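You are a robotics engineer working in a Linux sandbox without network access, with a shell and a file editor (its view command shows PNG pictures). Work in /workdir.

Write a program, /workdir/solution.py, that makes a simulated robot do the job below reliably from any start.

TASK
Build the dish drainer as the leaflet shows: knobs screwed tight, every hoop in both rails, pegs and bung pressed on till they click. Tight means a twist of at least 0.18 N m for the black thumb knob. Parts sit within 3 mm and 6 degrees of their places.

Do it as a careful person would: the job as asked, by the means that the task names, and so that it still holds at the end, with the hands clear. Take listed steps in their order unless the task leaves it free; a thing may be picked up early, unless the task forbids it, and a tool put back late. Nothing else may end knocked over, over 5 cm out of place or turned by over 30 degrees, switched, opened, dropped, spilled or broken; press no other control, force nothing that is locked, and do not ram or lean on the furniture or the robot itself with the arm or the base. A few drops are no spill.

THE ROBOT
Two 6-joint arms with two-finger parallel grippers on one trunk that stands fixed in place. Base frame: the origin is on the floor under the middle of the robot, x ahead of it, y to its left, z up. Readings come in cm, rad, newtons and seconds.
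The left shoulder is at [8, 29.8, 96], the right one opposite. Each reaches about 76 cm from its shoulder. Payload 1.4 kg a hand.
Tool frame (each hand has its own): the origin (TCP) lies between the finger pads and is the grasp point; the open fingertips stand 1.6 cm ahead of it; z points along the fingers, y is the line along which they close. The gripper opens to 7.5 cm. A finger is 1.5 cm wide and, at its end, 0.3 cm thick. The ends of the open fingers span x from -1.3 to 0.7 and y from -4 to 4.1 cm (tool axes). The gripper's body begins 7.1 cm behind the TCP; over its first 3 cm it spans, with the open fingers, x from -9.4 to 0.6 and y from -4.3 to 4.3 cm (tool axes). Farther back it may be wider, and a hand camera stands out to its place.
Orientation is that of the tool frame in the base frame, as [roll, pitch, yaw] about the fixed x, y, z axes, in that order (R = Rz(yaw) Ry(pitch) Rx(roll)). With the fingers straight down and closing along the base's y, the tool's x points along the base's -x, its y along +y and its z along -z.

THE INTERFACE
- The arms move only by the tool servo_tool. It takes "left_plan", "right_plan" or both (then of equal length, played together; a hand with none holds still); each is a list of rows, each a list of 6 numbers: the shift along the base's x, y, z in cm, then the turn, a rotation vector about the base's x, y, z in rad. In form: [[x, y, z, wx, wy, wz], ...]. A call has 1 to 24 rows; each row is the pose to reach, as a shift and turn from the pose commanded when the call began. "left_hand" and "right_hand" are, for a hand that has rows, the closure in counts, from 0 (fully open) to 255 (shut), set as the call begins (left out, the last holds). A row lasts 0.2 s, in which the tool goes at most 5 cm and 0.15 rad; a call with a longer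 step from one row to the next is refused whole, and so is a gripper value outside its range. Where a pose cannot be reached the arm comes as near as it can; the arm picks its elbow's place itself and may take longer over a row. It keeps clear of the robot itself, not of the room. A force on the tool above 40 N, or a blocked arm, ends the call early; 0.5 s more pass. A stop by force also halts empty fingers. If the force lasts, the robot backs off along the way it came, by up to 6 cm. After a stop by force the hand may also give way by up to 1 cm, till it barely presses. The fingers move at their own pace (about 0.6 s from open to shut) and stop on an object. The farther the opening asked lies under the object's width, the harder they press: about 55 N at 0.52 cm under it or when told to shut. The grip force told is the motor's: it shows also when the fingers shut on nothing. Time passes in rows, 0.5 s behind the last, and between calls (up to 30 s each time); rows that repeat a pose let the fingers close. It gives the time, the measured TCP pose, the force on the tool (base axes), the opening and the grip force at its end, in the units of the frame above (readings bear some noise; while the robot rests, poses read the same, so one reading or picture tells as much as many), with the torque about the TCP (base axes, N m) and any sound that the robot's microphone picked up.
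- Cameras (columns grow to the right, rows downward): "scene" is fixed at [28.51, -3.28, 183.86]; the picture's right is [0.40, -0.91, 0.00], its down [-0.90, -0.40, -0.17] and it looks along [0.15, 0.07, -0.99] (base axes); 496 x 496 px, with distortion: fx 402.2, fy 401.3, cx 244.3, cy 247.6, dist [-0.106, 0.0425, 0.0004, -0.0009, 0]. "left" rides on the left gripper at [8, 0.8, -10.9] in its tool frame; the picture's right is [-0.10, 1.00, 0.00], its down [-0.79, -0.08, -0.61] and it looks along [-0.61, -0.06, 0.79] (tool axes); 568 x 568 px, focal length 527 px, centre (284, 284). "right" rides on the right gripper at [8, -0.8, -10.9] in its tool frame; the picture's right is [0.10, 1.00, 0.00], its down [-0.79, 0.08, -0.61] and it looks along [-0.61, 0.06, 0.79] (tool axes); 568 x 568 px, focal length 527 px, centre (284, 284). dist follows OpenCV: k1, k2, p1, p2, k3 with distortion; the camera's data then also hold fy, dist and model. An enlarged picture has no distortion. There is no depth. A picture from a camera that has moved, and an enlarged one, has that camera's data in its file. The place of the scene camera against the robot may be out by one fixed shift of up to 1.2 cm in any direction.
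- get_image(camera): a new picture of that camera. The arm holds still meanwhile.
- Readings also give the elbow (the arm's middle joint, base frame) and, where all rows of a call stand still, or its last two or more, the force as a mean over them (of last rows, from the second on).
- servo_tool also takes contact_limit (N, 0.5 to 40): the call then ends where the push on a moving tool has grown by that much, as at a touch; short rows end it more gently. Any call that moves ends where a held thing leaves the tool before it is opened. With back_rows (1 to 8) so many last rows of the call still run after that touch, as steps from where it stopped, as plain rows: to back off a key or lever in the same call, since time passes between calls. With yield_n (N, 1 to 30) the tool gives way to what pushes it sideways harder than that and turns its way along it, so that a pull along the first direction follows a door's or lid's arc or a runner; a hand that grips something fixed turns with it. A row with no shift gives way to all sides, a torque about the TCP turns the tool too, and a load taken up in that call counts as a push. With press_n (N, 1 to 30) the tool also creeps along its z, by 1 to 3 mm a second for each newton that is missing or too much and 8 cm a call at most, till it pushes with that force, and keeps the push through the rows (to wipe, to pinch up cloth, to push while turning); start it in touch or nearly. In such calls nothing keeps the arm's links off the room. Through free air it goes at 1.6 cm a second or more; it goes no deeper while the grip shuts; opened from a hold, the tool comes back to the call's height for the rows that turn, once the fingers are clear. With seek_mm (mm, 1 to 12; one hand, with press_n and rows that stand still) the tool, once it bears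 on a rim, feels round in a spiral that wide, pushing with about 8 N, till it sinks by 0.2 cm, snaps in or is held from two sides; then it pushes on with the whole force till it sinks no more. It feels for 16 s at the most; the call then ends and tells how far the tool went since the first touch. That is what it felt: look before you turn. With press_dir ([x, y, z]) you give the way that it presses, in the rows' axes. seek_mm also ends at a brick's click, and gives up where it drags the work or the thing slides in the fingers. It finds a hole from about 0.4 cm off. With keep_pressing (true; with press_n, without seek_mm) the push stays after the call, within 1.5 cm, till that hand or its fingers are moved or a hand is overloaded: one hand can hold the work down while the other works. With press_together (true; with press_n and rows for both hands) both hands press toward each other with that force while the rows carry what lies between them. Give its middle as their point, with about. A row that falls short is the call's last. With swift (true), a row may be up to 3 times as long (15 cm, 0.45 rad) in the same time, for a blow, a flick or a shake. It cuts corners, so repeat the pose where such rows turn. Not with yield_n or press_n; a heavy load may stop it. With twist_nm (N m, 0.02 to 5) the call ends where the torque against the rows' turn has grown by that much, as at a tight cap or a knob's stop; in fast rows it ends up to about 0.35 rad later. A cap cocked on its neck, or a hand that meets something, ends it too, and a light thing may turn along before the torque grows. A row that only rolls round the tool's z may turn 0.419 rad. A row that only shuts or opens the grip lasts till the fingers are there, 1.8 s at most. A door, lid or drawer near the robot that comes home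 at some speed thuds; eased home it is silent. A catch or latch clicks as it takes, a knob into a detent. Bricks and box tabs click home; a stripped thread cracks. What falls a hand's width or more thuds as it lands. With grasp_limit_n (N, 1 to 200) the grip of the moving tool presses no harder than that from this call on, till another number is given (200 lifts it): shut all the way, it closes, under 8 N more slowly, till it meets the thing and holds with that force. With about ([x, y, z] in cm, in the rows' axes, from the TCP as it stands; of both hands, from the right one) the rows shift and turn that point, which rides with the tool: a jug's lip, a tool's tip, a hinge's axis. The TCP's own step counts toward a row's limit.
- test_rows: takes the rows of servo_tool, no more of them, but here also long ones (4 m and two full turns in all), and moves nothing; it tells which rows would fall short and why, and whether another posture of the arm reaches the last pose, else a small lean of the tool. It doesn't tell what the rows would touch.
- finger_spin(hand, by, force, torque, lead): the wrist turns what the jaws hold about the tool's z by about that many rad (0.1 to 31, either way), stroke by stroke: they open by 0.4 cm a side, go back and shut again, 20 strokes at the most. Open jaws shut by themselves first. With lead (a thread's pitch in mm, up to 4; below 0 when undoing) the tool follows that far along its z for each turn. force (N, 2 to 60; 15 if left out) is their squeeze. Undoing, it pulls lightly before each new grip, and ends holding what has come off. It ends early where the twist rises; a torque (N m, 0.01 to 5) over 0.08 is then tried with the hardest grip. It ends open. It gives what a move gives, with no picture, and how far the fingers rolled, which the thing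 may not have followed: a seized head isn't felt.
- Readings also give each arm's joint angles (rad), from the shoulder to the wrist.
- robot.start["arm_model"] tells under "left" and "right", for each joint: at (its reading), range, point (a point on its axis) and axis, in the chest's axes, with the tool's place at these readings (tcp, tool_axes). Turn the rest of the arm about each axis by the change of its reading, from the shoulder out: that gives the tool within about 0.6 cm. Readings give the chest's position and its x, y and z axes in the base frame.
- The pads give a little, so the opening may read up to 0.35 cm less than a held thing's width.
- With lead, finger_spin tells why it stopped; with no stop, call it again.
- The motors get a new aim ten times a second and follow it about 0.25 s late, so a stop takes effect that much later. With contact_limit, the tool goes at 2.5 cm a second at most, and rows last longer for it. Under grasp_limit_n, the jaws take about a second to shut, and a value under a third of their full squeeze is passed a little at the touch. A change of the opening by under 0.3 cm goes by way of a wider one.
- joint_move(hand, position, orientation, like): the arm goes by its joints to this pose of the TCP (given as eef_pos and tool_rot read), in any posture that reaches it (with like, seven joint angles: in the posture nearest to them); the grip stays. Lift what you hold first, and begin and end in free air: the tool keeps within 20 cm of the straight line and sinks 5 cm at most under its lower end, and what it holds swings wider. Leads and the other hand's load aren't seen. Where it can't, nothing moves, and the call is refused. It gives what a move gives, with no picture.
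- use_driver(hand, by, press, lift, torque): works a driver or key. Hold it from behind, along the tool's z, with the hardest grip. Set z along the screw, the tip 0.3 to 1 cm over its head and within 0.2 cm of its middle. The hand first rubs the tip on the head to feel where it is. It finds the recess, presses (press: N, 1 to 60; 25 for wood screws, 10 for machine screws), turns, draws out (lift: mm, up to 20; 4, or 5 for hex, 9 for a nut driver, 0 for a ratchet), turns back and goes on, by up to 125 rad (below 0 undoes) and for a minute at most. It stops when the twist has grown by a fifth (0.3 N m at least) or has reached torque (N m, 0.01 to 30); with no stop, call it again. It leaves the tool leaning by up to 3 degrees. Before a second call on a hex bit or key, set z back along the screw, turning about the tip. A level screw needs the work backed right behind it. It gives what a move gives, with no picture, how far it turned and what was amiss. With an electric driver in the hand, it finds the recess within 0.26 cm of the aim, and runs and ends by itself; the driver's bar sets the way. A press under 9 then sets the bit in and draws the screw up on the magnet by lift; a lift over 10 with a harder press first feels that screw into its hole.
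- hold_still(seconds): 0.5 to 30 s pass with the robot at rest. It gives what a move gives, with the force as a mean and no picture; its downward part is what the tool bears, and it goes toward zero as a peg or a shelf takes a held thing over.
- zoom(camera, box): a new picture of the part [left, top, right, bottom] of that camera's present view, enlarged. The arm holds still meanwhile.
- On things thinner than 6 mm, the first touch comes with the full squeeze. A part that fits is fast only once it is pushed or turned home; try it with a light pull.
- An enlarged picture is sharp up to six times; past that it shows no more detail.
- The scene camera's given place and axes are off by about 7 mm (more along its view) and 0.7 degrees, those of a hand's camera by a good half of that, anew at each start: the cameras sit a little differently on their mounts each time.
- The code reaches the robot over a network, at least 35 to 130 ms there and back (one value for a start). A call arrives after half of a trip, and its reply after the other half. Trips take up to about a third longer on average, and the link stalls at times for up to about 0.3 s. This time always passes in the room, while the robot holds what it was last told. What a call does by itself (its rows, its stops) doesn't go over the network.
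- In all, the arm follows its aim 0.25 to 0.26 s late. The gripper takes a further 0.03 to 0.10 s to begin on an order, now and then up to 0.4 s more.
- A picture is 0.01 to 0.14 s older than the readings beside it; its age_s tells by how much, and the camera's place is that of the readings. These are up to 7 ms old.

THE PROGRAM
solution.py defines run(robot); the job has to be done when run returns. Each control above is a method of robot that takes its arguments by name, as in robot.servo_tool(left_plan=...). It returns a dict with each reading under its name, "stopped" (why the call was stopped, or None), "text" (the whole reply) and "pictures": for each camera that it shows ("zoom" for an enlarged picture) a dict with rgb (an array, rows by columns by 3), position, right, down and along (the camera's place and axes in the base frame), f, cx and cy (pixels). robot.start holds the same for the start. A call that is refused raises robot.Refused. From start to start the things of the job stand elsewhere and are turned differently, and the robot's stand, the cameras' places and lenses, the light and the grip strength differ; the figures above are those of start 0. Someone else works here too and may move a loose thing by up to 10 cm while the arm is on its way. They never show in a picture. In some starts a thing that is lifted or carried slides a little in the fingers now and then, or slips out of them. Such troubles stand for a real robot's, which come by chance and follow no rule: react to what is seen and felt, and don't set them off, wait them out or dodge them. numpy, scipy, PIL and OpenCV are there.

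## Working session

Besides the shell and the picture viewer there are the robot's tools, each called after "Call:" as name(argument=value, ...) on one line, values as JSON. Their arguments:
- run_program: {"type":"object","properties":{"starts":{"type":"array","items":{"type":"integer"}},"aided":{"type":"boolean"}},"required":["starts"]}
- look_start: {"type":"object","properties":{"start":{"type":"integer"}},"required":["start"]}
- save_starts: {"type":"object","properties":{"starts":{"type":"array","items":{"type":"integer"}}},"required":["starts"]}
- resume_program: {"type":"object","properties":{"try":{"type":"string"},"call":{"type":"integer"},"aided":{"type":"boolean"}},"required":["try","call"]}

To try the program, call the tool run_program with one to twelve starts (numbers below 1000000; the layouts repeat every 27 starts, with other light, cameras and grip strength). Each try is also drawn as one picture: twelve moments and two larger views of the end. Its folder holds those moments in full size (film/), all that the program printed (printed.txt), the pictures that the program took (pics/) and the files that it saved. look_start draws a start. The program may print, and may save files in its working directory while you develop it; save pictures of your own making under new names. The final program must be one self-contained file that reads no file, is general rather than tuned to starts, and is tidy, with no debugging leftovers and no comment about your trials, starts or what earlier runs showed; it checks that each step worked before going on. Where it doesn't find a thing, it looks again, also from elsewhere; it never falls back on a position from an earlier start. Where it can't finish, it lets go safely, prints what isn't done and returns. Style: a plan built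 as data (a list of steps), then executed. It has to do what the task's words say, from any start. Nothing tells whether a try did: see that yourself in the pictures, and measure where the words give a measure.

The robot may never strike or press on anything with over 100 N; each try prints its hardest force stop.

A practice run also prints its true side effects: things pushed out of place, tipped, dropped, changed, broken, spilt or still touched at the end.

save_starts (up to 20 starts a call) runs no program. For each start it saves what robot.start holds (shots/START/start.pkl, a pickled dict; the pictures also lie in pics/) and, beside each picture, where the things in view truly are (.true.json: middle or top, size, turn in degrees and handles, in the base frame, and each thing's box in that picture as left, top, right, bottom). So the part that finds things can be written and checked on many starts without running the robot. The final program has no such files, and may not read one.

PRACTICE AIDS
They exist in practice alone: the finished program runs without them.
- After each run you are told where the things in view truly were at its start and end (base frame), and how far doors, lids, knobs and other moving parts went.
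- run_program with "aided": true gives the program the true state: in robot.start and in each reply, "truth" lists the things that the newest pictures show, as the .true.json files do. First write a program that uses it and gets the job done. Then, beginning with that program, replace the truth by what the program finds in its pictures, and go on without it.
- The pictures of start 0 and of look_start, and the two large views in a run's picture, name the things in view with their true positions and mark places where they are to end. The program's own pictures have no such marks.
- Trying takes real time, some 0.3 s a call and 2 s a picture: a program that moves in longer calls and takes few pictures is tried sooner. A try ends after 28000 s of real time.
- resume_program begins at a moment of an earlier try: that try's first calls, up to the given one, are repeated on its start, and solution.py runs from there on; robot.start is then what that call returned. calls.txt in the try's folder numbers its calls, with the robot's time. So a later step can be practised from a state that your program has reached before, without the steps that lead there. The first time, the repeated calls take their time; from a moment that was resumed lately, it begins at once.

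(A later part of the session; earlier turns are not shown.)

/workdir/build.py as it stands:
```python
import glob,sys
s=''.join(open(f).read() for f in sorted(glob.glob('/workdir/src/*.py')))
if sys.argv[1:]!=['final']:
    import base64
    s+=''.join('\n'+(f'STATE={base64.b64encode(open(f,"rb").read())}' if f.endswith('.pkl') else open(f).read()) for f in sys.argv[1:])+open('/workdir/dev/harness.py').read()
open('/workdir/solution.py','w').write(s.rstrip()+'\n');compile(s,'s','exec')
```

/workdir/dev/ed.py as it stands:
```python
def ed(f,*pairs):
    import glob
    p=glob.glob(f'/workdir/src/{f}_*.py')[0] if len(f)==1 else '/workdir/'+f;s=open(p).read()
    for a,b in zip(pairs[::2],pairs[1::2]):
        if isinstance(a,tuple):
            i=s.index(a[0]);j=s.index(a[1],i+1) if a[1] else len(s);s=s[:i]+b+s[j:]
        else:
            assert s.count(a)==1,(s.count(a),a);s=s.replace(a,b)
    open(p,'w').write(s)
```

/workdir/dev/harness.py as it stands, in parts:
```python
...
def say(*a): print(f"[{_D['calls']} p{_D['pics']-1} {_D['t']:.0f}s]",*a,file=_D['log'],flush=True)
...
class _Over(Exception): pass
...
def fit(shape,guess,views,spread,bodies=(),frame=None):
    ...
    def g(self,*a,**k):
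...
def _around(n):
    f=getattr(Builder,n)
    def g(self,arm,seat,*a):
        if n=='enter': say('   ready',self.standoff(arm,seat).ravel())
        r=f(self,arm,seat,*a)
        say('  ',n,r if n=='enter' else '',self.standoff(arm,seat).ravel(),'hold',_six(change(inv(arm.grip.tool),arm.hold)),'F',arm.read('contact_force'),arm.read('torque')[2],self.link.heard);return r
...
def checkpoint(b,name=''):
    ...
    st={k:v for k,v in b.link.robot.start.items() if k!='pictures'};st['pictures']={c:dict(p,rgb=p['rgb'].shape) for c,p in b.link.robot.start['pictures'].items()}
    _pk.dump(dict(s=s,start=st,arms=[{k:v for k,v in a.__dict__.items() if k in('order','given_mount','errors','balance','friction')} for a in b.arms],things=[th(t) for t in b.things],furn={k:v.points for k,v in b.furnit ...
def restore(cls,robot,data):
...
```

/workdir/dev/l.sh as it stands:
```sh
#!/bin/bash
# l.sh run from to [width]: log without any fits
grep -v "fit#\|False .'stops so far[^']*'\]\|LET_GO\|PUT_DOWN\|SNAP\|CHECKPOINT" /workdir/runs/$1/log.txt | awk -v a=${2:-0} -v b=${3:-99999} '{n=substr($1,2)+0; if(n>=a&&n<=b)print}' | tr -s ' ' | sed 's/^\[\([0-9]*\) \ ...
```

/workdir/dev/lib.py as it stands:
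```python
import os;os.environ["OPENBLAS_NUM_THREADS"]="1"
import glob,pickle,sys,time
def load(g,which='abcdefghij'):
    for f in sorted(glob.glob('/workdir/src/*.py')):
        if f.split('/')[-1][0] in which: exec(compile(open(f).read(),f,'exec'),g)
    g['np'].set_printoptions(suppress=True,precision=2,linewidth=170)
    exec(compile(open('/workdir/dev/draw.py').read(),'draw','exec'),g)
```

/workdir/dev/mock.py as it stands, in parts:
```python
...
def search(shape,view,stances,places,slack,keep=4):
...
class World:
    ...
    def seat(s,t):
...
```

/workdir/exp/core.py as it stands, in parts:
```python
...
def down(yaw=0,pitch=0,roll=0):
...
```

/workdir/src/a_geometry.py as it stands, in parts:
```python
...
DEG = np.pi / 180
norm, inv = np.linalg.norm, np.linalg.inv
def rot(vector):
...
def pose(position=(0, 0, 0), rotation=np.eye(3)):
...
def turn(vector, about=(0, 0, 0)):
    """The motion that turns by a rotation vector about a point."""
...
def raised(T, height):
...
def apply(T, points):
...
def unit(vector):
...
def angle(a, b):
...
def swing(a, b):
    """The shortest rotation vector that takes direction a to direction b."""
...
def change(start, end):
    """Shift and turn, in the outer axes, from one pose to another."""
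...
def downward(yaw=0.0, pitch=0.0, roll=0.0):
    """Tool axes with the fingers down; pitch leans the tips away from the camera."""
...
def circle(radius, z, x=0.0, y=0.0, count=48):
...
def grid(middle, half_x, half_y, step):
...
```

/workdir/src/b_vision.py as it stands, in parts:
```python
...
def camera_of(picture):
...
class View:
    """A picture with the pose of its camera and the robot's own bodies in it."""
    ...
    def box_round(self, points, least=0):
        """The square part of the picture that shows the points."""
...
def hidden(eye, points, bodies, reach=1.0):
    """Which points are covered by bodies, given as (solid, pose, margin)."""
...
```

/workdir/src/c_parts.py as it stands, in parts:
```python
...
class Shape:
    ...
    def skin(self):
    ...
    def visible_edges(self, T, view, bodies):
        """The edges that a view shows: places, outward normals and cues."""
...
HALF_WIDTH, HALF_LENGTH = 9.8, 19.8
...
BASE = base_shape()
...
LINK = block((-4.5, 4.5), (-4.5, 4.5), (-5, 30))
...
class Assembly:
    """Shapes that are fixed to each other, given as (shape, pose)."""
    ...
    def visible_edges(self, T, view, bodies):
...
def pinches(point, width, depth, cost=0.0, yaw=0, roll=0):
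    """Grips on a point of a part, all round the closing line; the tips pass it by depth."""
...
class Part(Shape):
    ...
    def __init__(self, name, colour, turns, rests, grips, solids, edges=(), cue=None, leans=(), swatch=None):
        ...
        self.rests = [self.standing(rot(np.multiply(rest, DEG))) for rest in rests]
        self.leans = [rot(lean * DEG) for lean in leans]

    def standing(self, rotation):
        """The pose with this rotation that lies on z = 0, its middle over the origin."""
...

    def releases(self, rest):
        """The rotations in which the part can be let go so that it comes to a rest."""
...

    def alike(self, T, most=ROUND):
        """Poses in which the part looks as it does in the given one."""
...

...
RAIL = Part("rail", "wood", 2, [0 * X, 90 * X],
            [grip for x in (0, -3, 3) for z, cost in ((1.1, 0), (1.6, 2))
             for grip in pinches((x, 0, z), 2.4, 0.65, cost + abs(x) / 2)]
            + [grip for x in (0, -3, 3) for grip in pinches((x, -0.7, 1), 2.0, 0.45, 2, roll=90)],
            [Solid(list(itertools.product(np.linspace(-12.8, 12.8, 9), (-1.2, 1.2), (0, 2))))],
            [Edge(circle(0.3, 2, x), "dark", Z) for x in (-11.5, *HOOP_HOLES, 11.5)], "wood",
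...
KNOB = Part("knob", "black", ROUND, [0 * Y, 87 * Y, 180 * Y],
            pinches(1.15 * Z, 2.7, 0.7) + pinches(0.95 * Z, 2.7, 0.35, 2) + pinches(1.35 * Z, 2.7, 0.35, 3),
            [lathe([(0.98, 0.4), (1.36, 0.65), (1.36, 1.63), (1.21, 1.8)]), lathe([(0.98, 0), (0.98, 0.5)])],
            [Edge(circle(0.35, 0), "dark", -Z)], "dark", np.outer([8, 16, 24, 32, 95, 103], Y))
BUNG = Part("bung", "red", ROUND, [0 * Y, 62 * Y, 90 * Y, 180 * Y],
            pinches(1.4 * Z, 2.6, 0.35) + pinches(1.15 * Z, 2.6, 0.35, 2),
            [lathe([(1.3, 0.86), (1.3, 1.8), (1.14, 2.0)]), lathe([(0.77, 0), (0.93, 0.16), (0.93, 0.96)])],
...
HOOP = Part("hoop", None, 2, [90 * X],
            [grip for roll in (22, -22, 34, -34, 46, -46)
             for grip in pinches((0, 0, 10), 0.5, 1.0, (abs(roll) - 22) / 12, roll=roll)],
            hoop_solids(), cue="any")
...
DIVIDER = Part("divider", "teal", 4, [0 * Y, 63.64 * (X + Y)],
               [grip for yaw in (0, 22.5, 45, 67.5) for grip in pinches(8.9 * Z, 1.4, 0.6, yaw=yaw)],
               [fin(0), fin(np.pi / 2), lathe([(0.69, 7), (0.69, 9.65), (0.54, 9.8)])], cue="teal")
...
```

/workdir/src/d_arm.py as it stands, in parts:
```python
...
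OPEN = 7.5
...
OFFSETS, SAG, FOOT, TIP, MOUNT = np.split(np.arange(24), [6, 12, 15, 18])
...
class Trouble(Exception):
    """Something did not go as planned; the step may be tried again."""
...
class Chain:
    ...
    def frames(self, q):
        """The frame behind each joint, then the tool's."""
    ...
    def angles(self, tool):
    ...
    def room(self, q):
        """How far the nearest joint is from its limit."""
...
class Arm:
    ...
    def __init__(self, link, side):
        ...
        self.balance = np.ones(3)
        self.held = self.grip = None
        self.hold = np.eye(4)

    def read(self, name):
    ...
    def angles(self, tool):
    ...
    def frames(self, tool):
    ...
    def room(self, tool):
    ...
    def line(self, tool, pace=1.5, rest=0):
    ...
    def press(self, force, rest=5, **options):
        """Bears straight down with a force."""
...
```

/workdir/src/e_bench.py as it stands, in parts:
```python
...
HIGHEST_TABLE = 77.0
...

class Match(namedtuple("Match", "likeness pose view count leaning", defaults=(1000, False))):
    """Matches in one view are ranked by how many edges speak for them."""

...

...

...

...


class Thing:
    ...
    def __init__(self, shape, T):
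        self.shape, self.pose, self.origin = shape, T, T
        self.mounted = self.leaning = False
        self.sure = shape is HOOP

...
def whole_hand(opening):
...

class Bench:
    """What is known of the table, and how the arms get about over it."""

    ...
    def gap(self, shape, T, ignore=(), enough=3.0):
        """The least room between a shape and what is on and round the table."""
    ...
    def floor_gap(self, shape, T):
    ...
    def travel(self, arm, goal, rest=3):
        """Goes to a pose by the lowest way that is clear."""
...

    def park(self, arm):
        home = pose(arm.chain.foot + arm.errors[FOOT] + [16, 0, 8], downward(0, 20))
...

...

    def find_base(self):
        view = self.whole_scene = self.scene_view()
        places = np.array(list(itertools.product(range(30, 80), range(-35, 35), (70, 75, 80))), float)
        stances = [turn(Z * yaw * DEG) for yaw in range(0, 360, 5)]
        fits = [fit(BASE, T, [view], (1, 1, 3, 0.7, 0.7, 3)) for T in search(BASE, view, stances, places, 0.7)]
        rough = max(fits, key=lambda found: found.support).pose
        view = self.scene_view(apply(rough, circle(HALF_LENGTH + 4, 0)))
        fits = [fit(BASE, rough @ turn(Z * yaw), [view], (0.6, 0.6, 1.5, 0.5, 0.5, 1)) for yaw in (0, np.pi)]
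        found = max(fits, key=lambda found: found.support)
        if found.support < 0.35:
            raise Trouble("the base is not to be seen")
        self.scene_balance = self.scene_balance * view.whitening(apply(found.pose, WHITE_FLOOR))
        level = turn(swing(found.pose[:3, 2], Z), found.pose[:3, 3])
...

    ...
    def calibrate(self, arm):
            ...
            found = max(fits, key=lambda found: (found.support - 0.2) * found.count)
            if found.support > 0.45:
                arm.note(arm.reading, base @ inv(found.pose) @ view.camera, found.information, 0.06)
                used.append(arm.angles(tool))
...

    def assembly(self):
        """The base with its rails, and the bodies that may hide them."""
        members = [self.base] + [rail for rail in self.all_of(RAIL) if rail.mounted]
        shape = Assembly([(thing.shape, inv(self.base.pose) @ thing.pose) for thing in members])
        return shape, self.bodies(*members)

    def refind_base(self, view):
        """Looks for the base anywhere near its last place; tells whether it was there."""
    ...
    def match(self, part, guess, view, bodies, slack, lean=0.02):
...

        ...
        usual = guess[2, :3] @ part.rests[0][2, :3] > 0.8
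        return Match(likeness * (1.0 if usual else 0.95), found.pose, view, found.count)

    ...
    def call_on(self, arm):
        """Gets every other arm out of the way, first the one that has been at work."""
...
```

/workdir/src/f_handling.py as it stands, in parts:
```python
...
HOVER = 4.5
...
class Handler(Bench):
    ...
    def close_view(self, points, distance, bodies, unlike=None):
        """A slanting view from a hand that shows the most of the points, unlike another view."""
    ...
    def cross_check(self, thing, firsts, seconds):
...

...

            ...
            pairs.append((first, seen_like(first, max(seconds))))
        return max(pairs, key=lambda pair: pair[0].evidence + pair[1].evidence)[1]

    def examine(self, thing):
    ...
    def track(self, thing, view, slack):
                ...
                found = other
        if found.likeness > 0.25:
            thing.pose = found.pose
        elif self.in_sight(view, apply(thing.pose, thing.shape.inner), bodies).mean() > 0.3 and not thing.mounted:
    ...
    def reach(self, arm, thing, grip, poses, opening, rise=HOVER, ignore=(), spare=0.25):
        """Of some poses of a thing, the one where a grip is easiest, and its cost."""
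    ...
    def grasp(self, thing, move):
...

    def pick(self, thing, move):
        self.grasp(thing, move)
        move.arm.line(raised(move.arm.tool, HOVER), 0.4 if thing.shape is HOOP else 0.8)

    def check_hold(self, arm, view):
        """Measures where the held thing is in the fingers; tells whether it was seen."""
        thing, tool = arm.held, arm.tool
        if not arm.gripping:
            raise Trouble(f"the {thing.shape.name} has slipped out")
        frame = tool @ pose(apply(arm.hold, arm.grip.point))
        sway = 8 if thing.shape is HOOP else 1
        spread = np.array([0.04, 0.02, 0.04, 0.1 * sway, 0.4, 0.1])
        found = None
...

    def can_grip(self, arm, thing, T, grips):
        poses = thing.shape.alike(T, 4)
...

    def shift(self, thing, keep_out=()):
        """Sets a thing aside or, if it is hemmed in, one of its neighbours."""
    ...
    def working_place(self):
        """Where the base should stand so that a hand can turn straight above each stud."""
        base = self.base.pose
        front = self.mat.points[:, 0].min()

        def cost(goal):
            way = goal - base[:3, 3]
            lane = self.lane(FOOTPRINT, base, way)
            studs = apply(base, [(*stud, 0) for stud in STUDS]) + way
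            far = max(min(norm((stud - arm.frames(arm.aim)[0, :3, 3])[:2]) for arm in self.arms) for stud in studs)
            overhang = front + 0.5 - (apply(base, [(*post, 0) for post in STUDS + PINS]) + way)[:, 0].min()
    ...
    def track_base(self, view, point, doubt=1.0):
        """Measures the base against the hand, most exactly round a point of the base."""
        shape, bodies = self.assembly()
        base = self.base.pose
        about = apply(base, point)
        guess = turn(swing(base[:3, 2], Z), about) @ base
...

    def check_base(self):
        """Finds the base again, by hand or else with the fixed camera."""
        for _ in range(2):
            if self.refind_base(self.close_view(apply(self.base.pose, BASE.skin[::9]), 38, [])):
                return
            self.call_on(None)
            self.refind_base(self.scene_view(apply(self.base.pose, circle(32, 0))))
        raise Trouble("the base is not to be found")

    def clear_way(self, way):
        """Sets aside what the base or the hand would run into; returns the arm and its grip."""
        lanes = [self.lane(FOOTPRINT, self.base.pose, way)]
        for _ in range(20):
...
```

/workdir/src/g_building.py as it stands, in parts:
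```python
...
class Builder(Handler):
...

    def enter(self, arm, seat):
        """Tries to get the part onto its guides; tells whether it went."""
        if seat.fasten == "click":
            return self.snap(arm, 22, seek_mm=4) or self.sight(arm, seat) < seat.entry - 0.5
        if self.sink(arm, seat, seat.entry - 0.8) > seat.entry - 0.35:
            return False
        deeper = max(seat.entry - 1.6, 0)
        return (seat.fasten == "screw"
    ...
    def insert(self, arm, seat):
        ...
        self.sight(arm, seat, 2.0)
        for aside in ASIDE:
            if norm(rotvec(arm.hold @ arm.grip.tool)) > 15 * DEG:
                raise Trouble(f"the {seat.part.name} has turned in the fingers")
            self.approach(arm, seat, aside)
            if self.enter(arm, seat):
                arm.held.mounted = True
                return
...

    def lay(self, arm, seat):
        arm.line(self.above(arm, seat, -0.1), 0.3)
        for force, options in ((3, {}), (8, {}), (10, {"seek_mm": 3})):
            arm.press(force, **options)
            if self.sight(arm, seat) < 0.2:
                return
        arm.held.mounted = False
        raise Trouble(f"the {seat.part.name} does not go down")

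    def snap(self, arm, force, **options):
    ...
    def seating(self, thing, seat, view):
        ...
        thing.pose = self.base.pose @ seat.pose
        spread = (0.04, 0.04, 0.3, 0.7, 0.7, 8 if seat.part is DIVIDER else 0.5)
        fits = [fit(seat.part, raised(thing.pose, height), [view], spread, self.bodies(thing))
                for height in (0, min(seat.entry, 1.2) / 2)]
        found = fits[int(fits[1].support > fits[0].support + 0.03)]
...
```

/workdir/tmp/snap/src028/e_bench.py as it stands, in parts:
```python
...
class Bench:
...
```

```bash
cd /workdir; cat > tmp/t1.py <<'E'
exec(open('/workdir/dev/off.py').read())
import glob,os
class Rob:
    start=_pk.load(open('shots/0/start.pkl','rb'))
    class Refused(Exception): pass
b=Builder(Rob())
eyes=[Run(f'029_start{n}').D['views'][0]['position'] for n in (70,55,62)]+[(x,y,z) for x in (-30,-10,10,30) for y,z in ((65,140),(80,130),(100,125))]
for eye in eyes:
    eye=np.array(eye,float)
    cells=grid(np.array([55,3,75.]),15,28,3)
    arm=b.arms[0];r=[]
    for h in (-35,0,35,70,105,135):
        tool=turn(Z*h*DEG,arm.chain.foot)@pose(arm.chain.foot+[16,0,8],downward(0,20))
        bodies=whole_hand(7.5).bodies(tool,2.)+[(LINK,T,1.) for T in arm.frames(tool)[1:3]]
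        r.append(round(float(hidden(eye,cells,bodies).mean()),2))
    print(eye.round(),r)
print(np.degrees(arm.angles(tool)),arm.frames(tool)[:,:3,3])
E
python tmp/t1.py; python dev/show.py 029_start70 2 496 0 1; head -20 runs/029_start70/log.txt | cut -c1-150
```

```text
[-30.  92. 209.] [0.28, 0.48, 0.43, 0.22, 0.02, 0.1]
[ -7. 103. 155.] [0.03, 0.25, 0.35, 0.24, 0.0, 0.0]
[  6.  93. 225.] [0.0, 0.0, 0.0, 0.0, 0.0, 0.0]
[-30.  65. 140.] [0.47, 0.62, 0.81, 1.0, 1.0, 0.72]
[-30.  80. 130.] [0.22, 0.29, 0.3, 0.71, 0.7, 0.28]
[-30. 100. 125.] [0.08, 0.12, 0.15, 0.29, 0.19, 0.04]
[-10.  65. 140.] [0.3, 0.62, 0.96, 0.99, 0.57, 0.1]
[-10.  80. 130.] [0.01, 0.21, 0.48, 0.57, 0.32, 0.01]
[-10. 100. 125.] [0.0, 0.0, 0.07, 0.1, 0.0, 0.0]
[ 10.  65. 140.] [0.07, 0.45, 0.55, 0.09, 0.0, 0.0]
[ 10.  80. 130.] [0.0, 0.08, 0.19, 0.13, 0.0, 0.0]
[ 10. 100. 125.] [0.0, 0.0, 0.0, 0.0, 0.0, 0.0]
[ 30.  65. 140.] [0.0, 0.0, 0.0, 0.0, 0.0, 0.0]
[ 30.  80. 130.] [0.0, 0.0, 0.0, 0.0, 0.0, 0.0]
[ 30. 100. 125.] [0.0, 0.0, 0.0, 0.0, 0.0, 0.0]
[134.98 -30.72  98.86  91.86  -0.01  -0.02] [[  6.    30.    96.  ]
 [  4.59  31.41  96.  ]
 [ 14.12  21.87 118.69]
 [ -2.43  38.43 128.08]
 [ -4.22  40.22 121.13]
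 [ -4.22  40.22 121.13]
 [ -5.31  41.31 104.  ]]
[0 p-1 0s] ===== find the base and the table
[5 p0 8s]   fit#0 find_base BASE s=0.36 n=187 at [ 78.97 -19.76  74.64] d=[-0.03  0.24 -0.36 -0.19 -0.16 -1.4 ]
[5 p0 8s]   fit#1 find_base BASE s=0.34 n=196 at [ 75.15 -12.37  79.98] d=[ 0.15 -0.37 -0.02  0.02 -0.09  1.33]
[5 p0 8s]   fit#2 find_base BASE s=0.34 n=193 at [ 78.03 -15.54  76.47] d=[ 0.03  0.46  1.47 -0.14 -0.06 -3.77]
[5 p0 8s]   fit#3 find_base BASE s=0.34 n=190 at [ 75.04 -15.81  79.2 ] d=[ 0.04  0.19 -0.8  -0.13 -0.09 -1.16]
[6 p1 8s]   fit#4 find_base BASE s=0.22 n=387 at [ 78.81 -19.82  74.68] d=[-0.16 -0.07  0.03 -0.09 -0.06  0.02]
[6 p1 8s]   fit#5 find_base BASE s=0.19 n=398 at [ 79.07 -19.86  74.91] d=[ 0.1  -0.1   0.26  0.18 -0.16 -0.76]
[6 p1 8s] RECOVER
[7 p2 8s]   fit#6 find_base BASE s=0.36 n=187 at [ 78.96 -19.75  74.61] d=[-0.04  0.25 -0.39 -0.23 -0.18 -1.35]
[7 p2 8s]   fit#7 find_base BASE s=0.33 n=193 at [ 78.05 -15.53  76.45] d=[ 0.05  0.47  1.45 -0.15 -0.06 -3.8 ]
[7 p2 8s]   fit#8 find_base BASE s=0.34 n=196 at [ 75.12 -12.38  79.98] d=[ 0.12 -0.38 -0.02  0.02 -0.1   1.47]
[7 p2 8s]   fit#9 find_base BASE s=0.35 n=190 at [ 75.06 -15.81  79.18] d=[ 0.06  0.19 -0.82 -0.11 -0.09 -1.11]
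[8 p3 8s]   fit#10 find_base BASE s=0.22 n=387 at [ 78.76 -19.78  74.71] d=[-0.21 -0.03  0.1  -0.12 -0.06 -0.08]
[8 p3 8s]   fit#11 find_base BASE s=0.19 n=398 at [ 79.06 -19.88  74.94] d=[ 0.1  -0.13  0.33  0.22 -0.12 -0.79]
[8 p3 8s] RECOVER
[9 p4 8s]   fit#12 find_base BASE s=0.36 n=187 at [ 78.97 -19.76  74.67] d=[-0.03  0.24 -0.33 -0.2  -0.16 -1.39]
[9 p4 8s]   fit#13 find_base BASE s=0.34 n=190 at [ 75.05 -15.81  79.21] d=[ 0.05  0.19 -0.79 -0.14 -0.08 -1.11]
[9 p4 8s]   fit#14 find_base BASE s=0.33 n=193 at [ 78.06 -15.54  76.46] d=[ 0.06  0.46  1.46 -0.12 -0.05 -3.89]
[9 p4 8s]   fit#15 find_base BASE s=0.34 n=196 at [ 75.15 -12.42  79.93] d=[ 0.15 -0.42 -0.07  0.02 -0.1   1.52]
[10 p5 8s]   fit#16 find_base BASE s=0.21 n=387 at [ 78.83 -19.82  74.68] d=[-0.14 -0.06  0.01 -0.06 -0.1   0.02]
```

View /workdir/tmp/a.png

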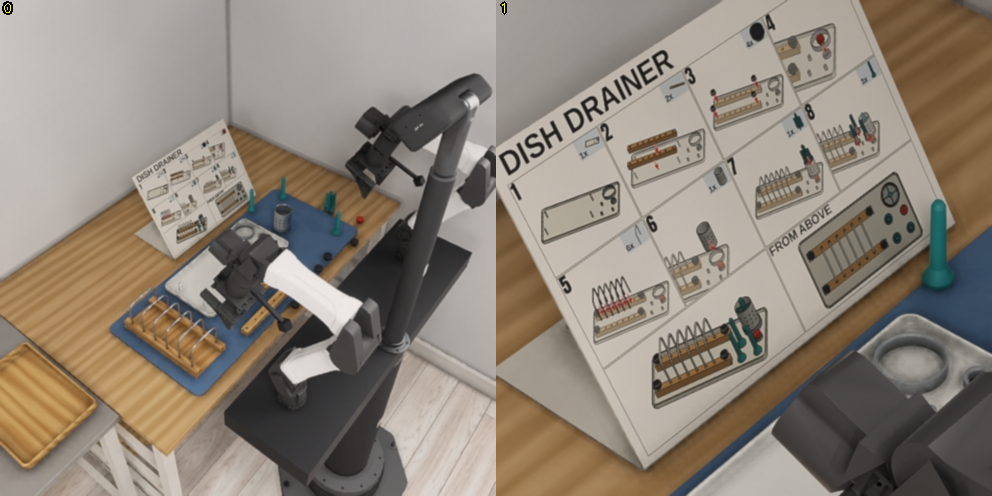

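```bash
cd /workdir; python dev/hoops.py 029; python - <<'E'
import pickle,numpy as np
D=pickle.load(open('runs/029_start60/log.pkl','rb'))
c,p,t=D['truth'][-1]
for x in t:
    if x['name'] in('wire hoop','drainer base'): print(x)
E
```

```text
start55 1166:0 1170:1 | 1193:0 1197:1 | 1219:1 | 1246:0 1250:2 | 1274:1 1278:3 | 1300:1 1339:-2
start56 
start57 1033:1 1037:0 | 1059:0 | 1085:0 1089:-3 | 1111:1 1115:3 | 1140:0 1144:1 | 1169:0 1173:-2
start59 888:1 | 915:0 919:1 | 947:1 951:-4 | 976:1 | 1006:1 1010:-3 1160:-4 | 1033:1 1037:-3
start60 893:1 1059:2 | 920:1 | 946:1 | 972:1 976:2 | 998:1 1002:2 | 1024:1 1028:2
start61 729:0 | 756:0 760:1 | 782:1 | 809:1 | 836:1 840:0 | 862:1 866:0
start62 769:0 | 795:0 | 822:1 | 848:1 | 878:0 882:2 | 905:-2 907:-3
start64 897:1 901:0 | 924:1 928:0 | 951:0 955:1 | 978:0 982:1 1168:2 | 1007:0 1011:1 | 1033:0 1037:1
start65 797:1 801:-2 | 829:1 833:2 | 855:1 859:2 | 882:1 886:2 | 912:1 916:2 | 942:1 946:2
start67 730:0 734:1 | 757:1 | 784:1 | 811:1 815:0 870:1 | 837:1 982:2 | 866:1 870:-2
start69 752:1 832:-2 | 778:0 | 805:1 | 832:1 | 861:0 865:1 | 888:0 892:1
start70 
{'name': 'drainer base', 'centre': [42.6, -4.1, 76.5], 'size': [39.6, 19.6, 3.7], 'yaw': -83.0, 'tilt': 0, 'foot_top_z': [74.7, 78.4]}
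{'name': 'wire hoop', 'centre': [42.8, -5.9, 80.4], 'size': [10.6, 0.5, 10.3], 'yaw': -173.0, 'tilt': 2, 'foot_top_z': [75.3, 85.6]}
{'name': 'wire hoop', 'centre': [42.4, -3.0, 80.4], 'size': [10.6, 0.5, 10.3], 'yaw': -173.0, 'tilt': 1, 'foot_top_z': [75.3, 85.6]}
{'name': 'wire hoop', 'centre': [42.1, 0.0, 80.4], 'size': [10.6, 0.5, 10.3], 'yaw': -172.0, 'tilt': 1, 'foot_top_z': [75.3, 85.6]}
{'name': 'wire hoop', 'centre': [41.7, 3.0, 80.4], 'size': [10.6, 0.5, 10.3], 'yaw': -173.0, 'tilt': 2, 'foot_top_z': [75.3, 85.6]}
{'name': 'wire hoop', 'centre': [41.3, 6.0, 80.4], 'size': [10.6, 0.5, 10.3], 'yaw': -173.0, 'tilt': 2, 'foot_top_z': [75.3, 85.6]}
{'name': 'wire hoop', 'centre': [40.9, 9.0, 80.4], 'size': [10.6, 0.5, 10.3], 'yaw': -173.0, 'tilt': 2, 'foot_top_z': [75.3, 85.6]}
```

```bash
cd /workdir; dev/l.sh 029_start55 315 392 190 | cut -c1-190
```

```text
315 p84 ===== mount rail 1
315 p84 EXAMINE rail@[46.38 55.4 73.49] T0
319 p86 SET_ASIDE rail@[51.9 56.82 73.1] T1 
319 p86 -> False
319 p86 EXAMINE rail@[46.34 59.84 73.46] T0
323 p88 SET_ASIDE rail@[46.46 60.27 73.22] T1 
323 p88 GRASP rail@[46.46 60.27 73.22] T1 move(left c=13.5 g=2.50 z0=[0.26 0.02 -0.97] to [53.98 21. 74.07] x1=[-0.01 0.97 -0.26])
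337 p91 -> True
337 p91 EXAMINE rail@[53.87 21.12 74.26] T1
340 p92 GRASP rail@[54.07 21.3 73.87] T5 move(left c=3.2 g=0.00 z0=[0.08 -0. -1.] to [45.22 18.12 74.69] x1=[0.02 1. -0.])
350 p95 sight [-1.17 -0.25 5.98 -1.17 -0.19 6.03] hold [0.14 -0.01 0.24 -0.01 -0.17 -0.12] F [7.6 -2.6 -2.6] -0.05 
352 p96 sight [0.07 0.12 4.43 0.07 0.03 4.38] hold [0.13 -0.01 0.25 -0.01 -0.28 -0.19] F [-0.8 1.2 2.2] 0.0 
354 p96 ready [-0. 0.06 3.61 -0. -0.08 3.56]
355 p96 enter False [-0.03 -0.05 2.98 -0.03 -0.14 3.04] hold [0.13 -0.01 0.25 -0.01 -0.28 -0.19] F [3.2 -2.8 12.5] -0.07 
357 p97 sight [0.12 -0.09 4.35 0.12 -0.16 4.3] hold [0.13 -0.01 0.25 -0.01 -0.57 -0.26] F [0.4 -0.3 1.4] 0.0 
359 p97 ready [-0.03 0.03 3.59 -0.03 -0.03 3.58]
360 p97 enter False [-0.05 -0.08 3. -0.05 -0.1 3.] hold [0.13 -0.01 0.25 -0.01 -0.57 -0.26] F [1.9 -1.6 13.3] 0.02 
362 p98 sight [0.07 -0.08 4.43 0.07 -0.1 4.34] hold [0.12 -0.01 0.26 -0.01 -0.72 -0.31] F [-0.4 1.3 2.7] 0.02 
364 p98 ready [-0.14 -0.06 3.56 -0.14 -0.14 3.52]
365 p98 enter False [-0.21 -0. 3.01 -0.21 -0.08 2.97] hold [0.12 -0.01 0.26 -0.01 -0.72 -0.31] F [-2. -0.6 12.6] -0.02 
367 p99 sight [0.01 0. 4.42 0.01 0.02 4.29] hold [0.12 -0.01 0.26 -0.01 -0.86 -0.35] F [0. -0.1 2.] 0.01 
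369 p99 ready [0.19 -0.12 3.55 0.19 -0.06 3.46]
370 p99 enter False [0.15 -0.19 3.02 0.15 -0.14 3.03] hold [0.12 -0.01 0.26 -0.01 -0.86 -0.35] F [3.4 -2.1 12.1] -0.09 
372 p100 sight [0.09 -0.03 4.48 0.09 -0.02 4.38] hold [0.11 -0.01 0.26 -0.01 -1.03 -0.38] F [-0.8 0. 2.6] -0.01 
374 p100 ready [-0.31 0.01 3.66 -0.31 -0.13 3.56]
375 p100 enter False [-0.31 -0.03 3.03 -0.31 -0.18 2.98] hold [0.11 -0.01 0.26 -0.01 -1.03 -0.38] F [2.2 -3.6 14.] 0.03 
377 p101 sight [0.13 -0.17 4.31 0.13 -0.11 4.21] hold [0.11 -0.01 0.27 -0.01 -1.12 -0.4] F [-3.6 3. 1.7] -0.04 
379 p101 ready [0.38 -0.12 3.48 0.38 -0.06 3.43]
380 p101 enter False [0.32 -0.04 3.01 0.32 -0.04 3.02] hold [0.11 -0.01 0.27 -0.01 -1.12 -0.4] F [4. -2.3 13.7] -0.03 
380 p101 RECOVER
381 p101 STOW left
387 p102 CHECK_BASE
390 p103 EXAMINE rail@[54.72 20.99 74.22] T1
392 p104 GRASP rail@[54.85 21. 73.8] T0 move(left c=3.5 g=0.00 z0=[0.01 -0. -1.] to [45.15 17.89 74.69] x1=[0.02 1. -0.])
```

```bash
cd /workdir; cat dev/mv.py; for a in "59 left 941 952" "59 left 1000 1011" "57 left 1079 1090" "57 left 1053 1064"; do set -- $a; echo == $a; python dev/mv.py 029_start$1 $2 $3 $4 | cut -c1-170; done
```

```text
# mv.py run side from to
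import pickle,sys
D=pickle.load(open(f'/workdir/runs/{sys.argv[1]}/log.pkl','rb'));s=sys.argv[2]
for m in D['moves']:
    if int(sys.argv[3])<=m[0]<=int(sys.argv[4]): r=m[3];print(m[0],m[1][:5],m[2] if m[1]!='joint_move' else '',r['time_s'],r[s+'_eef_pos'],r[s+'_tool_rot'],'w',r[s+'_gripper_width'],r[s+'_grasp_force'],'F',r[s+'_contact_force'],r.get('heard',''),'STOP' if r['stopped'] else '')
== 59 left 941 952
941 servo {} 1969.7 [40.3, 2.93, 88.81] [-2.73, 0.18, 2.854] w 0.37 55.1 F [3.3, -2.9, 0.8]  
942 servo {} 1971.3 [40.21, 2.75, 88.49] [-2.731, 0.178, 2.843] w 0.37 55.1 F [-5.7, 3.4, -0.4]  
943 servo {} 1972.9 [40.33, 2.66, 87.52] [-2.726, 0.185, 2.841] w 0.37 55.1 F [1.1, -0.1, 2.8]  
944 servo {} 1974.3 [40.39, 2.71, 86.66] [-2.726, 0.185, 2.841] w 0.37 54.6 F [-0.2, 0.2, 3.0]  
945 servo {} 1975.3 [40.35, 2.7, 86.21] [-2.726, 0.188, 2.841] w 0.37 55.2 F [0.5, -1.5, 2.1]  
946 servo {'press_n': 3, 'press_dir': [-0.008893769624256455, 0.005019468720084298, -0.9999478515370894]} 1976.9 [40.26, 2.57, 86.05] [-2.716, 0.188, 2.841] w 0.37 54.9 F
948 servo {'left_hand': 204} 1978.8 [40.2, 2.6, 85.87] [-2.717, 0.185, 2.839] w 1.49 0.1 F [-3.6, 1.6, 0.9]  
949 joint  1979.6 [40.24, 2.63, 85.91] [-2.717, 0.187, 2.841] w 1.49 0.0 F [-1.2, 1.1, 0.0]  
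950 servo {} 1982.2 [41.1, 4.28, 89.82] [-2.726, 0.182, 2.848] w 1.49 0.1 F [0.9, -0.6, -3.7]  
952 servo {'left_hand': 0} 1984.4 [40.95, 4.31, 89.92] [-2.724, 0.182, 2.848] w 7.44 0.1 F [8.5, -4.1, -0.4]  
== 59 left 1000 1011
1000 servo {} 2078.2 [42.5, 8.64, 88.82] [-2.754, 0.174, 2.835] w 0.39 54.8 F [-8.1, 2.6, -0.1]  
1001 servo {} 2079.8 [42.54, 8.68, 88.5] [-2.754, 0.178, 2.834] w 0.39 55.4 F [0.8, 0.1, 1.8]  
1002 servo {} 2081.4 [42.6, 8.59, 87.53] [-2.745, 0.182, 2.833] w 0.39 54.6 F [-1.2, -0.2, 2.1]  
1003 servo {} 2082.8 [42.61, 8.54, 86.66] [-2.747, 0.18, 2.833] w 0.39 55.0 F [-2.4, 0.3, 1.9]  
1004 servo {} 2083.8 [42.6, 8.61, 86.27] [-2.747, 0.184, 2.834] w 0.39 54.9 F [0.6, -0.1, 2.1]  
1005 servo {'press_n': 3, 'press_dir': [-0.00969175782359611, 0.0038100544806243834, -0.9999457751864076]} 2085.4 [42.48, 8.51, 86.03] [-2.737, 0.183, 2.834] w 0.39 55.4 
1007 servo {'left_hand': 204} 2087.2 [42.36, 8.5, 85.85] [-2.737, 0.183, 2.833] w 1.48 0.0 F [1.8, -0.9, 2.2]  
1008 joint  2088.0 [42.36, 8.5, 85.88] [-2.737, 0.183, 2.834] w 1.48 0.0 F [0.4, -0.2, 1.4]  
1009 servo {} 2090.6 [43.27, 10.14, 89.88] [-2.742, 0.178, 2.841] w 1.48 0.0 F [0.1, -0.5, -3.3]  
1011 servo {'left_hand': 0} 2093.0 [43.14, 10.16, 89.97] [-2.742, 0.178, 2.841] w 7.45 0.1 F [6.1, -2.7, -0.4]  
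== 57 left 1079 1090
1079 servo {} 2099.4 [41.55, 15.74, 88.44] [-2.772, -0.021, 3.134] w 0.41 53.8 F [-0.4, -0.3, 1.8]  
1080 servo {} 2101.0 [41.49, 15.76, 88.03] [-2.772, -0.021, 3.124] w 0.41 53.8 F [-6.0, 0.7, 0.1]  
1081 servo {} 2102.6 [41.56, 15.71, 87.03] [-2.768, -0.019, 3.122] w 0.41 53.9 F [0.0, -0.2, 2.3]  
1082 servo {} 2103.9 [41.49, 15.71, 86.26] [-2.766, -0.019, 3.123] w 0.41 54.6 F [-1.0, 0.3, 2.1]  
1083 servo {} 2104.9 [41.5, 15.83, 85.78] [-2.768, -0.019, 3.126] w 0.41 53.6 F [-0.6, 0.1, 2.9]  
1084 servo {'press_n': 3, 'press_dir': [-0.010276066870891743, 0.002083896782610179, -0.9999450283999972]} 2106.4 [41.49, 15.66, 85.48] [-2.754, -0.019, 3.126] w 0.41 54.
1086 servo {'left_hand': 204} 2109.3 [41.49, 15.6, 85.58] [-2.752, -0.018, 3.126] w 1.48 0.0 F [-0.7, 1.0, -0.1]  
1087 joint  2110.0 [41.49, 15.6, 85.58] [-2.752, -0.018, 3.126] w 1.48 0.1 F [-0.4, -0.3, 0.3]  
1088 servo {} 2112.6 [41.49, 17.4, 89.36] [-2.754, -0.023, 3.131] w 1.48 0.0 F [-0.6, -1.3, -2.8]  
1090 servo {'left_hand': 0} 2114.8 [41.58, 17.34, 89.57] [-2.754, -0.021, 3.129] w 7.5 0.0 F [-1.4, -0.3, -1.1]  
== 57 left 1053 1064
1053 servo {} 2054.3 [41.61, 12.63, 88.52] [-2.789, -0.023, 3.139] w 0.36 54.5 F [-7.5, 2.7, -0.3]  
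1054 servo {} 2055.8 [41.74, 12.62, 88.25] [-2.787, -0.014, 3.128] w 0.36 54.2 F [0.1, -0.3, 1.6]  
1055 servo {} 2057.4 [41.61, 12.74, 87.08] [-2.793, -0.016, 3.126] w 0.36 54.1 F [-3.4, 2.5, 1.1]  
1056 servo {} 2058.8 [41.66, 12.72, 86.25] [-2.795, -0.016, 3.126] w 0.36 54.0 F [0.7, 0.5, 2.8]  
1057 servo {} 2059.7 [41.58, 12.71, 85.7] [-2.795, -0.016, 3.126] w 0.36 53.5 F [1.4, 0.3, 2.2]  
1058 servo {'press_n': 3, 'press_dir': [-0.009476304573229727, 0.002763477282125403, -0.999951280234669]} 2061.3 [41.63, 12.61, 85.56] [-2.789, -0.016, 3.132] w 0.36 54.1
1060 servo {'left_hand': 204} 2064.1 [41.68, 12.57, 85.63] [-2.784, -0.012, 3.135] w 1.5 0.1 F [-1.2, 0.3, 0.8]  
1061 joint  2064.9 [41.69, 12.59, 85.63] [-2.784, -0.012, 3.135] w 1.5 0.1 F [-1.6, 0.2, -0.3]  
1062 servo {} 2067.4 [41.67, 14.17, 89.54] [-2.791, -0.024, 3.14] w 1.5 0.0 F [0.5, -0.5, -3.3]  
1064 servo {'left_hand': 0} 2069.3 [41.55, 14.2, 89.64] [-2.789, -0.022, 3.136] w 7.5 0.1 F [8.7, -2.3, -0.3]  
```

```bash
cd /workdir; cat > tmp/e1.py <<'E'
import sys;sys.path.insert(0,'dev')
from ed import ed
ed('c',
'''        self.leans = [rot(lean * DEG) for lean in leans]
''','''        self.leans = [rot(lean * DEG) for lean in leans]
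        self.ups = np.array([each[2, :3] for rest in self.rests for each in self.alike(rest)])
''',
('''    def releases(self, rest):''','''    def alike('''),
'''    def settled(self, T):
        """The pose in which the part comes to rest when it is let go on level ground."""
        up = self.ups[np.argmax(self.ups @ T[2, :3])]
        ground = [*apply(T, self.middle)[:2], apply(T, self.points)[:, 2].min()]
        return pose(ground) @ self.standing(rot(swing(T[:3, :3] @ up, Z)) @ T[:3, :3])

    def releases(self, rest):
        """The rotations in which the part can be let go so that it comes to a rest."""
        return [rest[:3, :3]] + [lean for lean in self.leans
                                 if np.isclose(self.settled(pose(rotation=lean))[2, 2], rest[2, 2], atol=1e-3)]

''',
'pinches(1.4 * Z, 2.6, 0.35) + pinches(1.15','pinches(1.55 * Z, 2.6, 0.35) + pinches(1.15')
ed('d','''        self.held = self.grip = None
''','''        self.held = self.grip = None
        self.waiting_yaw = 0.0
''')
ed('e',
'''"likeness pose view count leaning", defaults=(1000, False)''','''"likeness pose view count support leaning", defaults=(1000, 0.0, False)''',
'''found.pose, view, found.count)''','''found.pose, view, found.count, found.support)''',
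('''    def park(self, arm):''','''    def find_base'''),
'''    def home(self, arm, yaw):
        return pose(arm.chain.foot + arm.errors[FOOT], rot(Z * yaw * DEG)) @ pose((16, 0, 8), downward(0, 20))

    def choose_home(self, arm):
        """Lets an arm wait turned outward if it would hide the table from the fixed camera."""
        eye = np.array(self.link.robot.start["pictures"]["scene"]["position"])
        table = grid(np.array([55, 0, HIGHEST_TABLE]), 15, 30, 3)
        yaws = np.sign(arm.chain.foot[1]) * np.arange(0, 121, 20)
        arm.waiting_yaw = min(yaws, key=lambda yaw: abs(yaw) / 1500
                              + hidden(eye, table, arm_bodies(arm, self.home(arm, yaw))).mean())

    def park(self, arm):
        home = self.home(arm, arm.waiting_yaw)
        if norm(change(arm.aim, home)) > 0.5:
            self.travel(arm, home, rest=0)

    def scene_view(self, points=None):
        """An enlarged picture from the fixed camera, of some points or of all it sees."""
        size = len(self.link.robot.start["pictures"]["scene"]["rgb"])
        box = [0, 0, size, size] if points is None else self.whole_scene.box_round(points)
        picture = self.link.picture("scene", box)
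        bodies = [body for arm in self.arms for body in arm_bodies(arm, arm.tool)]
        return View(picture, self.scene_error @ camera_of(picture), bodies, self.scene_balance)

    def base_in(self, view):
        """The best fit of the base, anywhere in reach, and the enlarged view that confirms it."""
        def merit(found):
            return found.support * min(found.count, 60)

        places = np.array(list(itertools.product(range(30, 80), range(-35, 35), (70, 75, 80))), float)
        stances = [turn(Z * yaw * DEG) for yaw in range(0, 360, 5)]
        rough = max((fit(BASE, T, [view], (1, 1, 3, 0.7, 0.7, 3))
                     for T in search(BASE, view, stances, places, 0.7, 12)), key=merit).pose
        view = self.scene_view(apply(rough, circle(HALF_LENGTH + 4, 0)))
        return max((fit(BASE, rough @ turn(Z * yaw), [view], (0.6, 0.6, 1.5, 0.5, 0.5, 1))
                    for yaw in (0, np.pi)), key=merit), view

''',
('''        view = self.whole_scene = self.scene_view()''','''        self.scene_balance = self.scene_balance *'''),
'''        self.whole_scene = self.scene_view()
        for points in (None, *(circle(30, HIGHEST_TABLE, 52, y) for y in (0, 20, -20))):
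            found, view = self.base_in(self.whole_scene if points is None else self.scene_view(points))
            if found.support > 0.35 and found.count > 60:
                break
        else:
            raise Trouble("the base is not to be seen")
''',
'''class Bench:
''','''def arm_bodies(arm, tool):
    return whole_hand(OPEN).bodies(tool, 2.0) + [(LINK, T, 1.0) for T in arm.frames(tool)[1:3]]


class Bench:
''',
'''self.mounted = self.leaning = False''','''self.mounted = self.finished = self.leaning = False''',
('''    def assembly(self):''','''        shape = Assembly('''),
'''    def assembly(self, whole):
        """The base with its rails, or with all that sits firmly on it, and the bodies that may hide them."""
        members = [thing for thing in self.things if thing is self.base or (thing.mounted and thing.shape is RAIL)
                   or (whole and thing.finished and thing.shape not in (HOOP, DIVIDER))]
''',
('''        shape, bodies = self.assembly()
        T = self.base.pose''','''        if found.support > 0.45:
            self.shift_base'''),
'''        shape, bodies = self.assembly(whole=True)
        T = self.base.pose
        stances = [pose(rotation=rot(Z * yaw * DEG) @ T[:3, :3]) for yaw in range(-24, 25, 2)]
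        fits = [fit(shape, guess, [view], (0.5, 0.5, 0.15, 0.2, 0.2, 1.5), bodies)
                for guess in [T] + search(shape, view, stances, grid(T[:3, 3], 12, 12, 0.6), 0.5, 8)]
        found = max(fits, key=lambda found: (found.support - 0.35) * found.count)
''')
ed('f',
'''        return max(pairs, key=lambda pair: pair[0].evidence + pair[1].evidence)[1]
''','''        return self.ranged(part, *max(pairs, key=lambda pair: pair[0].evidence + pair[1].evidence))

    def ranged(self, part, first, second):
        """The second match at the middle one of three ranges: by its size, by the first match and by the ground."""
        points = np.array([apply(found.pose, part.middle) for found in (first, second)])
        rays = unit(points - [first.view.eye, second.view.eye])
        crossing = np.linalg.lstsq(rays.T, points[0] - points[1], rcond=None)[0][1]
        farther = np.median([0, crossing, self.floor_gap(part, second.pose) / -rays[1, 2]])
        return second._replace(pose=pose(farther * rays[1]) @ second.pose)
''',
'''        if found.likeness > 0.25:
''','''        if found.likeness > 0.25 or found.support > 0.45:
''',
('''    def pick(self, thing, move):''','''    def check_hold'''),
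'''    def pick(self, thing, move):
        """Grips and lifts a thing. A leaning rail is levelled first, for it may be cocked on a stud."""
        self.grasp(thing, move)
        arm, tool, lean = move.arm, move.arm.tool, swing(thing.pose[:3, 2], Z)
        level = raised(turn(lean, thing.middle) @ tool, thing.shape.radius * norm(lean))
        if thing.shape is RAIL and 2 * DEG < norm(lean) < 10 * DEG and self.gap(RAIL, thing.pose, [thing]) < 0.3:
            if arm.room(raised(level, HOVER)) > 0.03:
                tool = level
                arm.line(tool, 0.3, rest=2)
        arm.line(raised(tool, HOVER), 0.4 if thing.shape is HOOP else 0.8)

''',
('''    def can_grip(''','''    def shift(self'''),
'''    def can_grip(self, thing, T, grips):
        """Whether a thing that is let go in a pose can be taken again by one of some grips."""
        poses = thing.shape.alike(thing.shape.settled(T), 4)
        return any(self.reach(arm, thing, grip, poses, grip.width + 1, ignore=[thing])[0] < np.inf
                   for grip in grips for arm in self.arms)

    def set_aside(self, thing, keep_out=()):
        """Moves a thing to a handy place: upright, or lying so that the next grip can right it or turn it round."""
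        part, middle = thing.shape, thing.middle
        tilt, holds = angle(thing.pose[:3, 2], Z), self.holds(thing, part.grips, self.arms)
        arms = sorted({hold.arm for hold in holds}, key=lambda arm: norm((middle - arm.chain.foot)[:2]))
        righting = [grip for grip in part.grips if 40 < abs(grip.pitch) < (70 if part.leans else 55)]
        turning = [grip for grip in part.grips if grip.pitch == -90]
        for rest in part.rests:
            new_tilt = angle(rest[:3, 2], Z)
            if new_tilt > tilt + 0.6:
                break
            steep, slanting = ([grip for grip in part.grips[::2] if low <= (rest @ grip.tool)[2, 2] < high]
                               for low, high in ((-2, -0.9), (-0.9, -0.6)))
            next_grips = [righting, turning] if 1 < new_tilt < 2 else [steep, slanting]
            for grips, arm, rotation in itertools.product(next_grips, arms, part.releases(rest)):
                places = (ends for ends in self.free_places(thing, rotation, arm.chain.foot + 36 * X, 36, keep_out)
                          if new_tilt < tilt - 0.3 or norm(apply(ends[0], part.middle) - middle) > 2)
                if self.carry(thing, holds, ([T for T in ends if self.can_grip(thing, T, grips)] for ends in places)):
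                    return True
        return False

''',
'''        shape, bodies = self.assembly()
        base = self.base.pose
''','''        base = self.base.pose
        for whole, enough in ((False, 120), (True, 50)):
            shape, bodies = self.assembly(whole)
            if len(shape.visible_edges(base, view, bodies)[0]) >= enough:
                break
        else:
            return
''',
('''    def check_base(self):''','''        raise Trouble("the base is not to be found")'''),
'''    def check_base(self):
        """Finds the base again by hand; the fixed camera helps out, and a far shift has to be seen twice."""
        view = None
        for _ in range(4):
            before = self.base.pose
            view = self.close_view(apply(before, BASE.skin[::9]), 38, [], view)
            if not self.refind_base(view):
                self.call_on(None)
                self.refind_base(self.scene_view(apply(before, circle(32, 0))))
            elif norm(change(before, self.base.pose)[:3]) < 2.2:
                return
''')
ed('g',
'''    def enter(self, arm, seat):
        """Tries to get the part onto its guides; tells whether it went."""
        if seat.fasten == "click":
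            return self.snap(arm, 22, seek_mm=4) or self.sight(arm, seat) < seat.entry - 0.5
        if self.sink(arm, seat, seat.entry - 0.8) > seat.entry - 0.35:
            return False
''','''    def enter(self, arm, seat, feel):
        """Tries to get the part onto its guides, if need be by feeling round; tells whether it went."""
        if seat.fasten == "click":
            return self.snap(arm, 22, seek_mm=4) or self.sight(arm, seat) < seat.entry - 0.5
        if self.sink(arm, seat, seat.entry - 0.8) > seat.entry - 0.35:
            if not feel:
                return False
            arm.press(8, seek_mm=4)
            return self.enter(arm, seat, feel=False)
''',
'''        for aside in ASIDE:
''','''        for tries, aside in enumerate(ASIDE):
''',
'''            if self.enter(arm, seat):
''','''            if self.enter(arm, seat, feel=tries > 0 and seat.part in (RAIL, KNOB)):
''',
('''    def lay(self''','''        arm.held.mounted = False
        raise Trouble(f"the {seat.part.name} does not go down")'''),
'''    def lay(self, arm, seat):
        """Lowers the part all the way; one that sticks is pressed down."""
        arm.line(self.above(arm, seat, -0.1), 0.3, rest=2)
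        for force, options in ((0, {}), (3, {}), (8, {}), (10, {"seek_mm": 3})):
            if force:
                arm.press(force, **options)
            if self.sight(arm, seat) < 0.2:
                return
''',
'''        spread = (0.04, 0.04, 0.3, 0.7, 0.7, 8 if seat.part is DIVIDER else 0.5)
        fits = [fit(seat.part, raised(thing.pose, height), [view], spread, self.bodies(thing))
''','''        spread = (0.04, 0.04, 0.3, 2 if seat.part is HOOP else 0.7, 0.7, 8 if seat.part is DIVIDER else 0.5)
        fits = [fit(seat.part, raised(thing.pose, height), [view], spread, self.bodies(thing), thing.pose)
''')
ed('dev/harness.py','''    def g(self,arm,seat,*a):
        if n=='enter': say('   ready',self.standoff(arm,seat).ravel())
        r=f(self,arm,seat,*a)''','''    def g(self,arm,seat,*a,**k):
        if n=='enter': say('   ready',self.standoff(arm,seat).ravel())
        r=f(self,arm,seat,*a,**k)''',"'balance','friction')","'balance','waiting_yaw')")
E
python tmp/e1.py && python build.py && cat exp/x11.py; ls exp; python - <<'E'
import pickle,glob,numpy as np
C=[]
for d in sorted(glob.glob('/workdir/runs/029*')):
    D=pickle.load(open(d+'/log.pkl','rb'))
    c=[f['count'] for f in D['fits'] if f['by']=='track_base']
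    if c: print(d[-2:],np.percentile(c,[0,2,5,10,25,50]).round())
E
```

```text
LIMIT=900
def run(robot):
    b=restore(Builder,robot,STATE);b.furniture.pop('idle hand',0)
    for step in PLAN[11:]:
        if not b.attempt(step): break
core.py
e2.py
e3.py
e4.py
x1.py
x10.py
x11.py
x2.py
x3.py
x4.py
x5.py
x6.py
x7.py
x8.py
x9.py
55 [ 12.  32.  57. 106. 130. 153.]
56 [82. 83. 85. 87. 88. 89.]
57 [  8.   9.  83. 130. 162. 194.]
59 [ 15.  57.  79.  92. 120. 179.]
60 [ 18.  51.  61.  84. 114. 167.]
61 [ 63.  66.  76.  96. 124. 158.]
62 [ 13.  58.  79.  96. 127. 180.]
64 [ 15.  60.  97. 124. 135. 170.]
65 [ 48.  77.  80.  88. 122. 166.]
67 [ 15.  54.  73. 104. 143. 199.]
69 [ 14.  82. 116. 123. 151. 176.]
```

```bash
cd /workdir; python - <<'E'
import re,glob,numpy as np,collections
C=collections.defaultdict(list)
for d in sorted(glob.glob('/workdir/runs/029*')):
    for l in open(d+'/log.txt'):
        if '=====' in l: step=l.split('=====')[1].split()[1]
        m=re.search(r'track_base Assembly s=(\S+) n=(\d+)',l)
        if m: C[step].append((float(m[1]),int(m[2])))
for k,v in C.items():
    v=np.array(v);print(k,len(v),np.percentile(v[:,1],[0,5,25,50]).round(),np.percentile(v[:,0],[0,5,25,50]).round(2))
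E
ls runs/029_start55/cp_*; grep -n "TROUBLE" runs/029_start62/log.txt | cut -c1-200
```

```text
the 76 [24. 28. 62. 81.] [0.23 0.32 0.49 0.63]
rail 349 [ 26.  33. 117. 158.] [0.01 0.32 0.52 0.62]
knob 3860 [ 70.  92. 133. 172.] [0.08 0.24 0.34 0.55]
bung 194 [123. 195. 254. 278.] [0.09 0.14 0.26 0.65]
hoop 1092 [100. 144. 228. 296.] [0.23 0.31 0.61 0.68]
cup 369 [ 50.  66. 111. 133.] [0.12 0.18 0.29 0.56]
divider 174 [ 8.  8. 22. 59.] [0.   0.   0.25 0.45]
peg 402 [ 77.  96. 116. 138.] [0.19 0.27 0.39 0.59]
runs/029_start55/cp_1078.pkl
runs/029_start55/cp_1142.pkl
runs/029_start55/cp_1170.pkl
runs/029_start55/cp_1197.pkl
runs/029_start55/cp_1223.pkl
runs/029_start55/cp_1250.pkl
runs/029_start55/cp_1278.pkl
runs/029_start55/cp_1304.pkl
runs/029_start55/cp_1339.pkl
runs/029_start55/cp_1365.pkl
runs/029_start55/cp_1388.pkl
runs/029_start55/cp_1410.pkl
runs/029_start55/cp_1433.pkl
runs/029_start55/cp_1435.pkl
runs/029_start55/cp_175.pkl
runs/029_start55/cp_315.pkl
runs/029_start55/cp_546.pkl
runs/029_start55/cp_599.pkl
runs/029_start55/cp_735.pkl
runs/029_start55/cp_868.pkl
runs/029_start55/cp_972.pkl
1733:[323 p93 714s] TROUBLE in grasp the right arm was stopped: stopped in row 14 (right hand): the force on the tool passed its limit at 46 N (the readings are from after the stop); the commanded pos
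```

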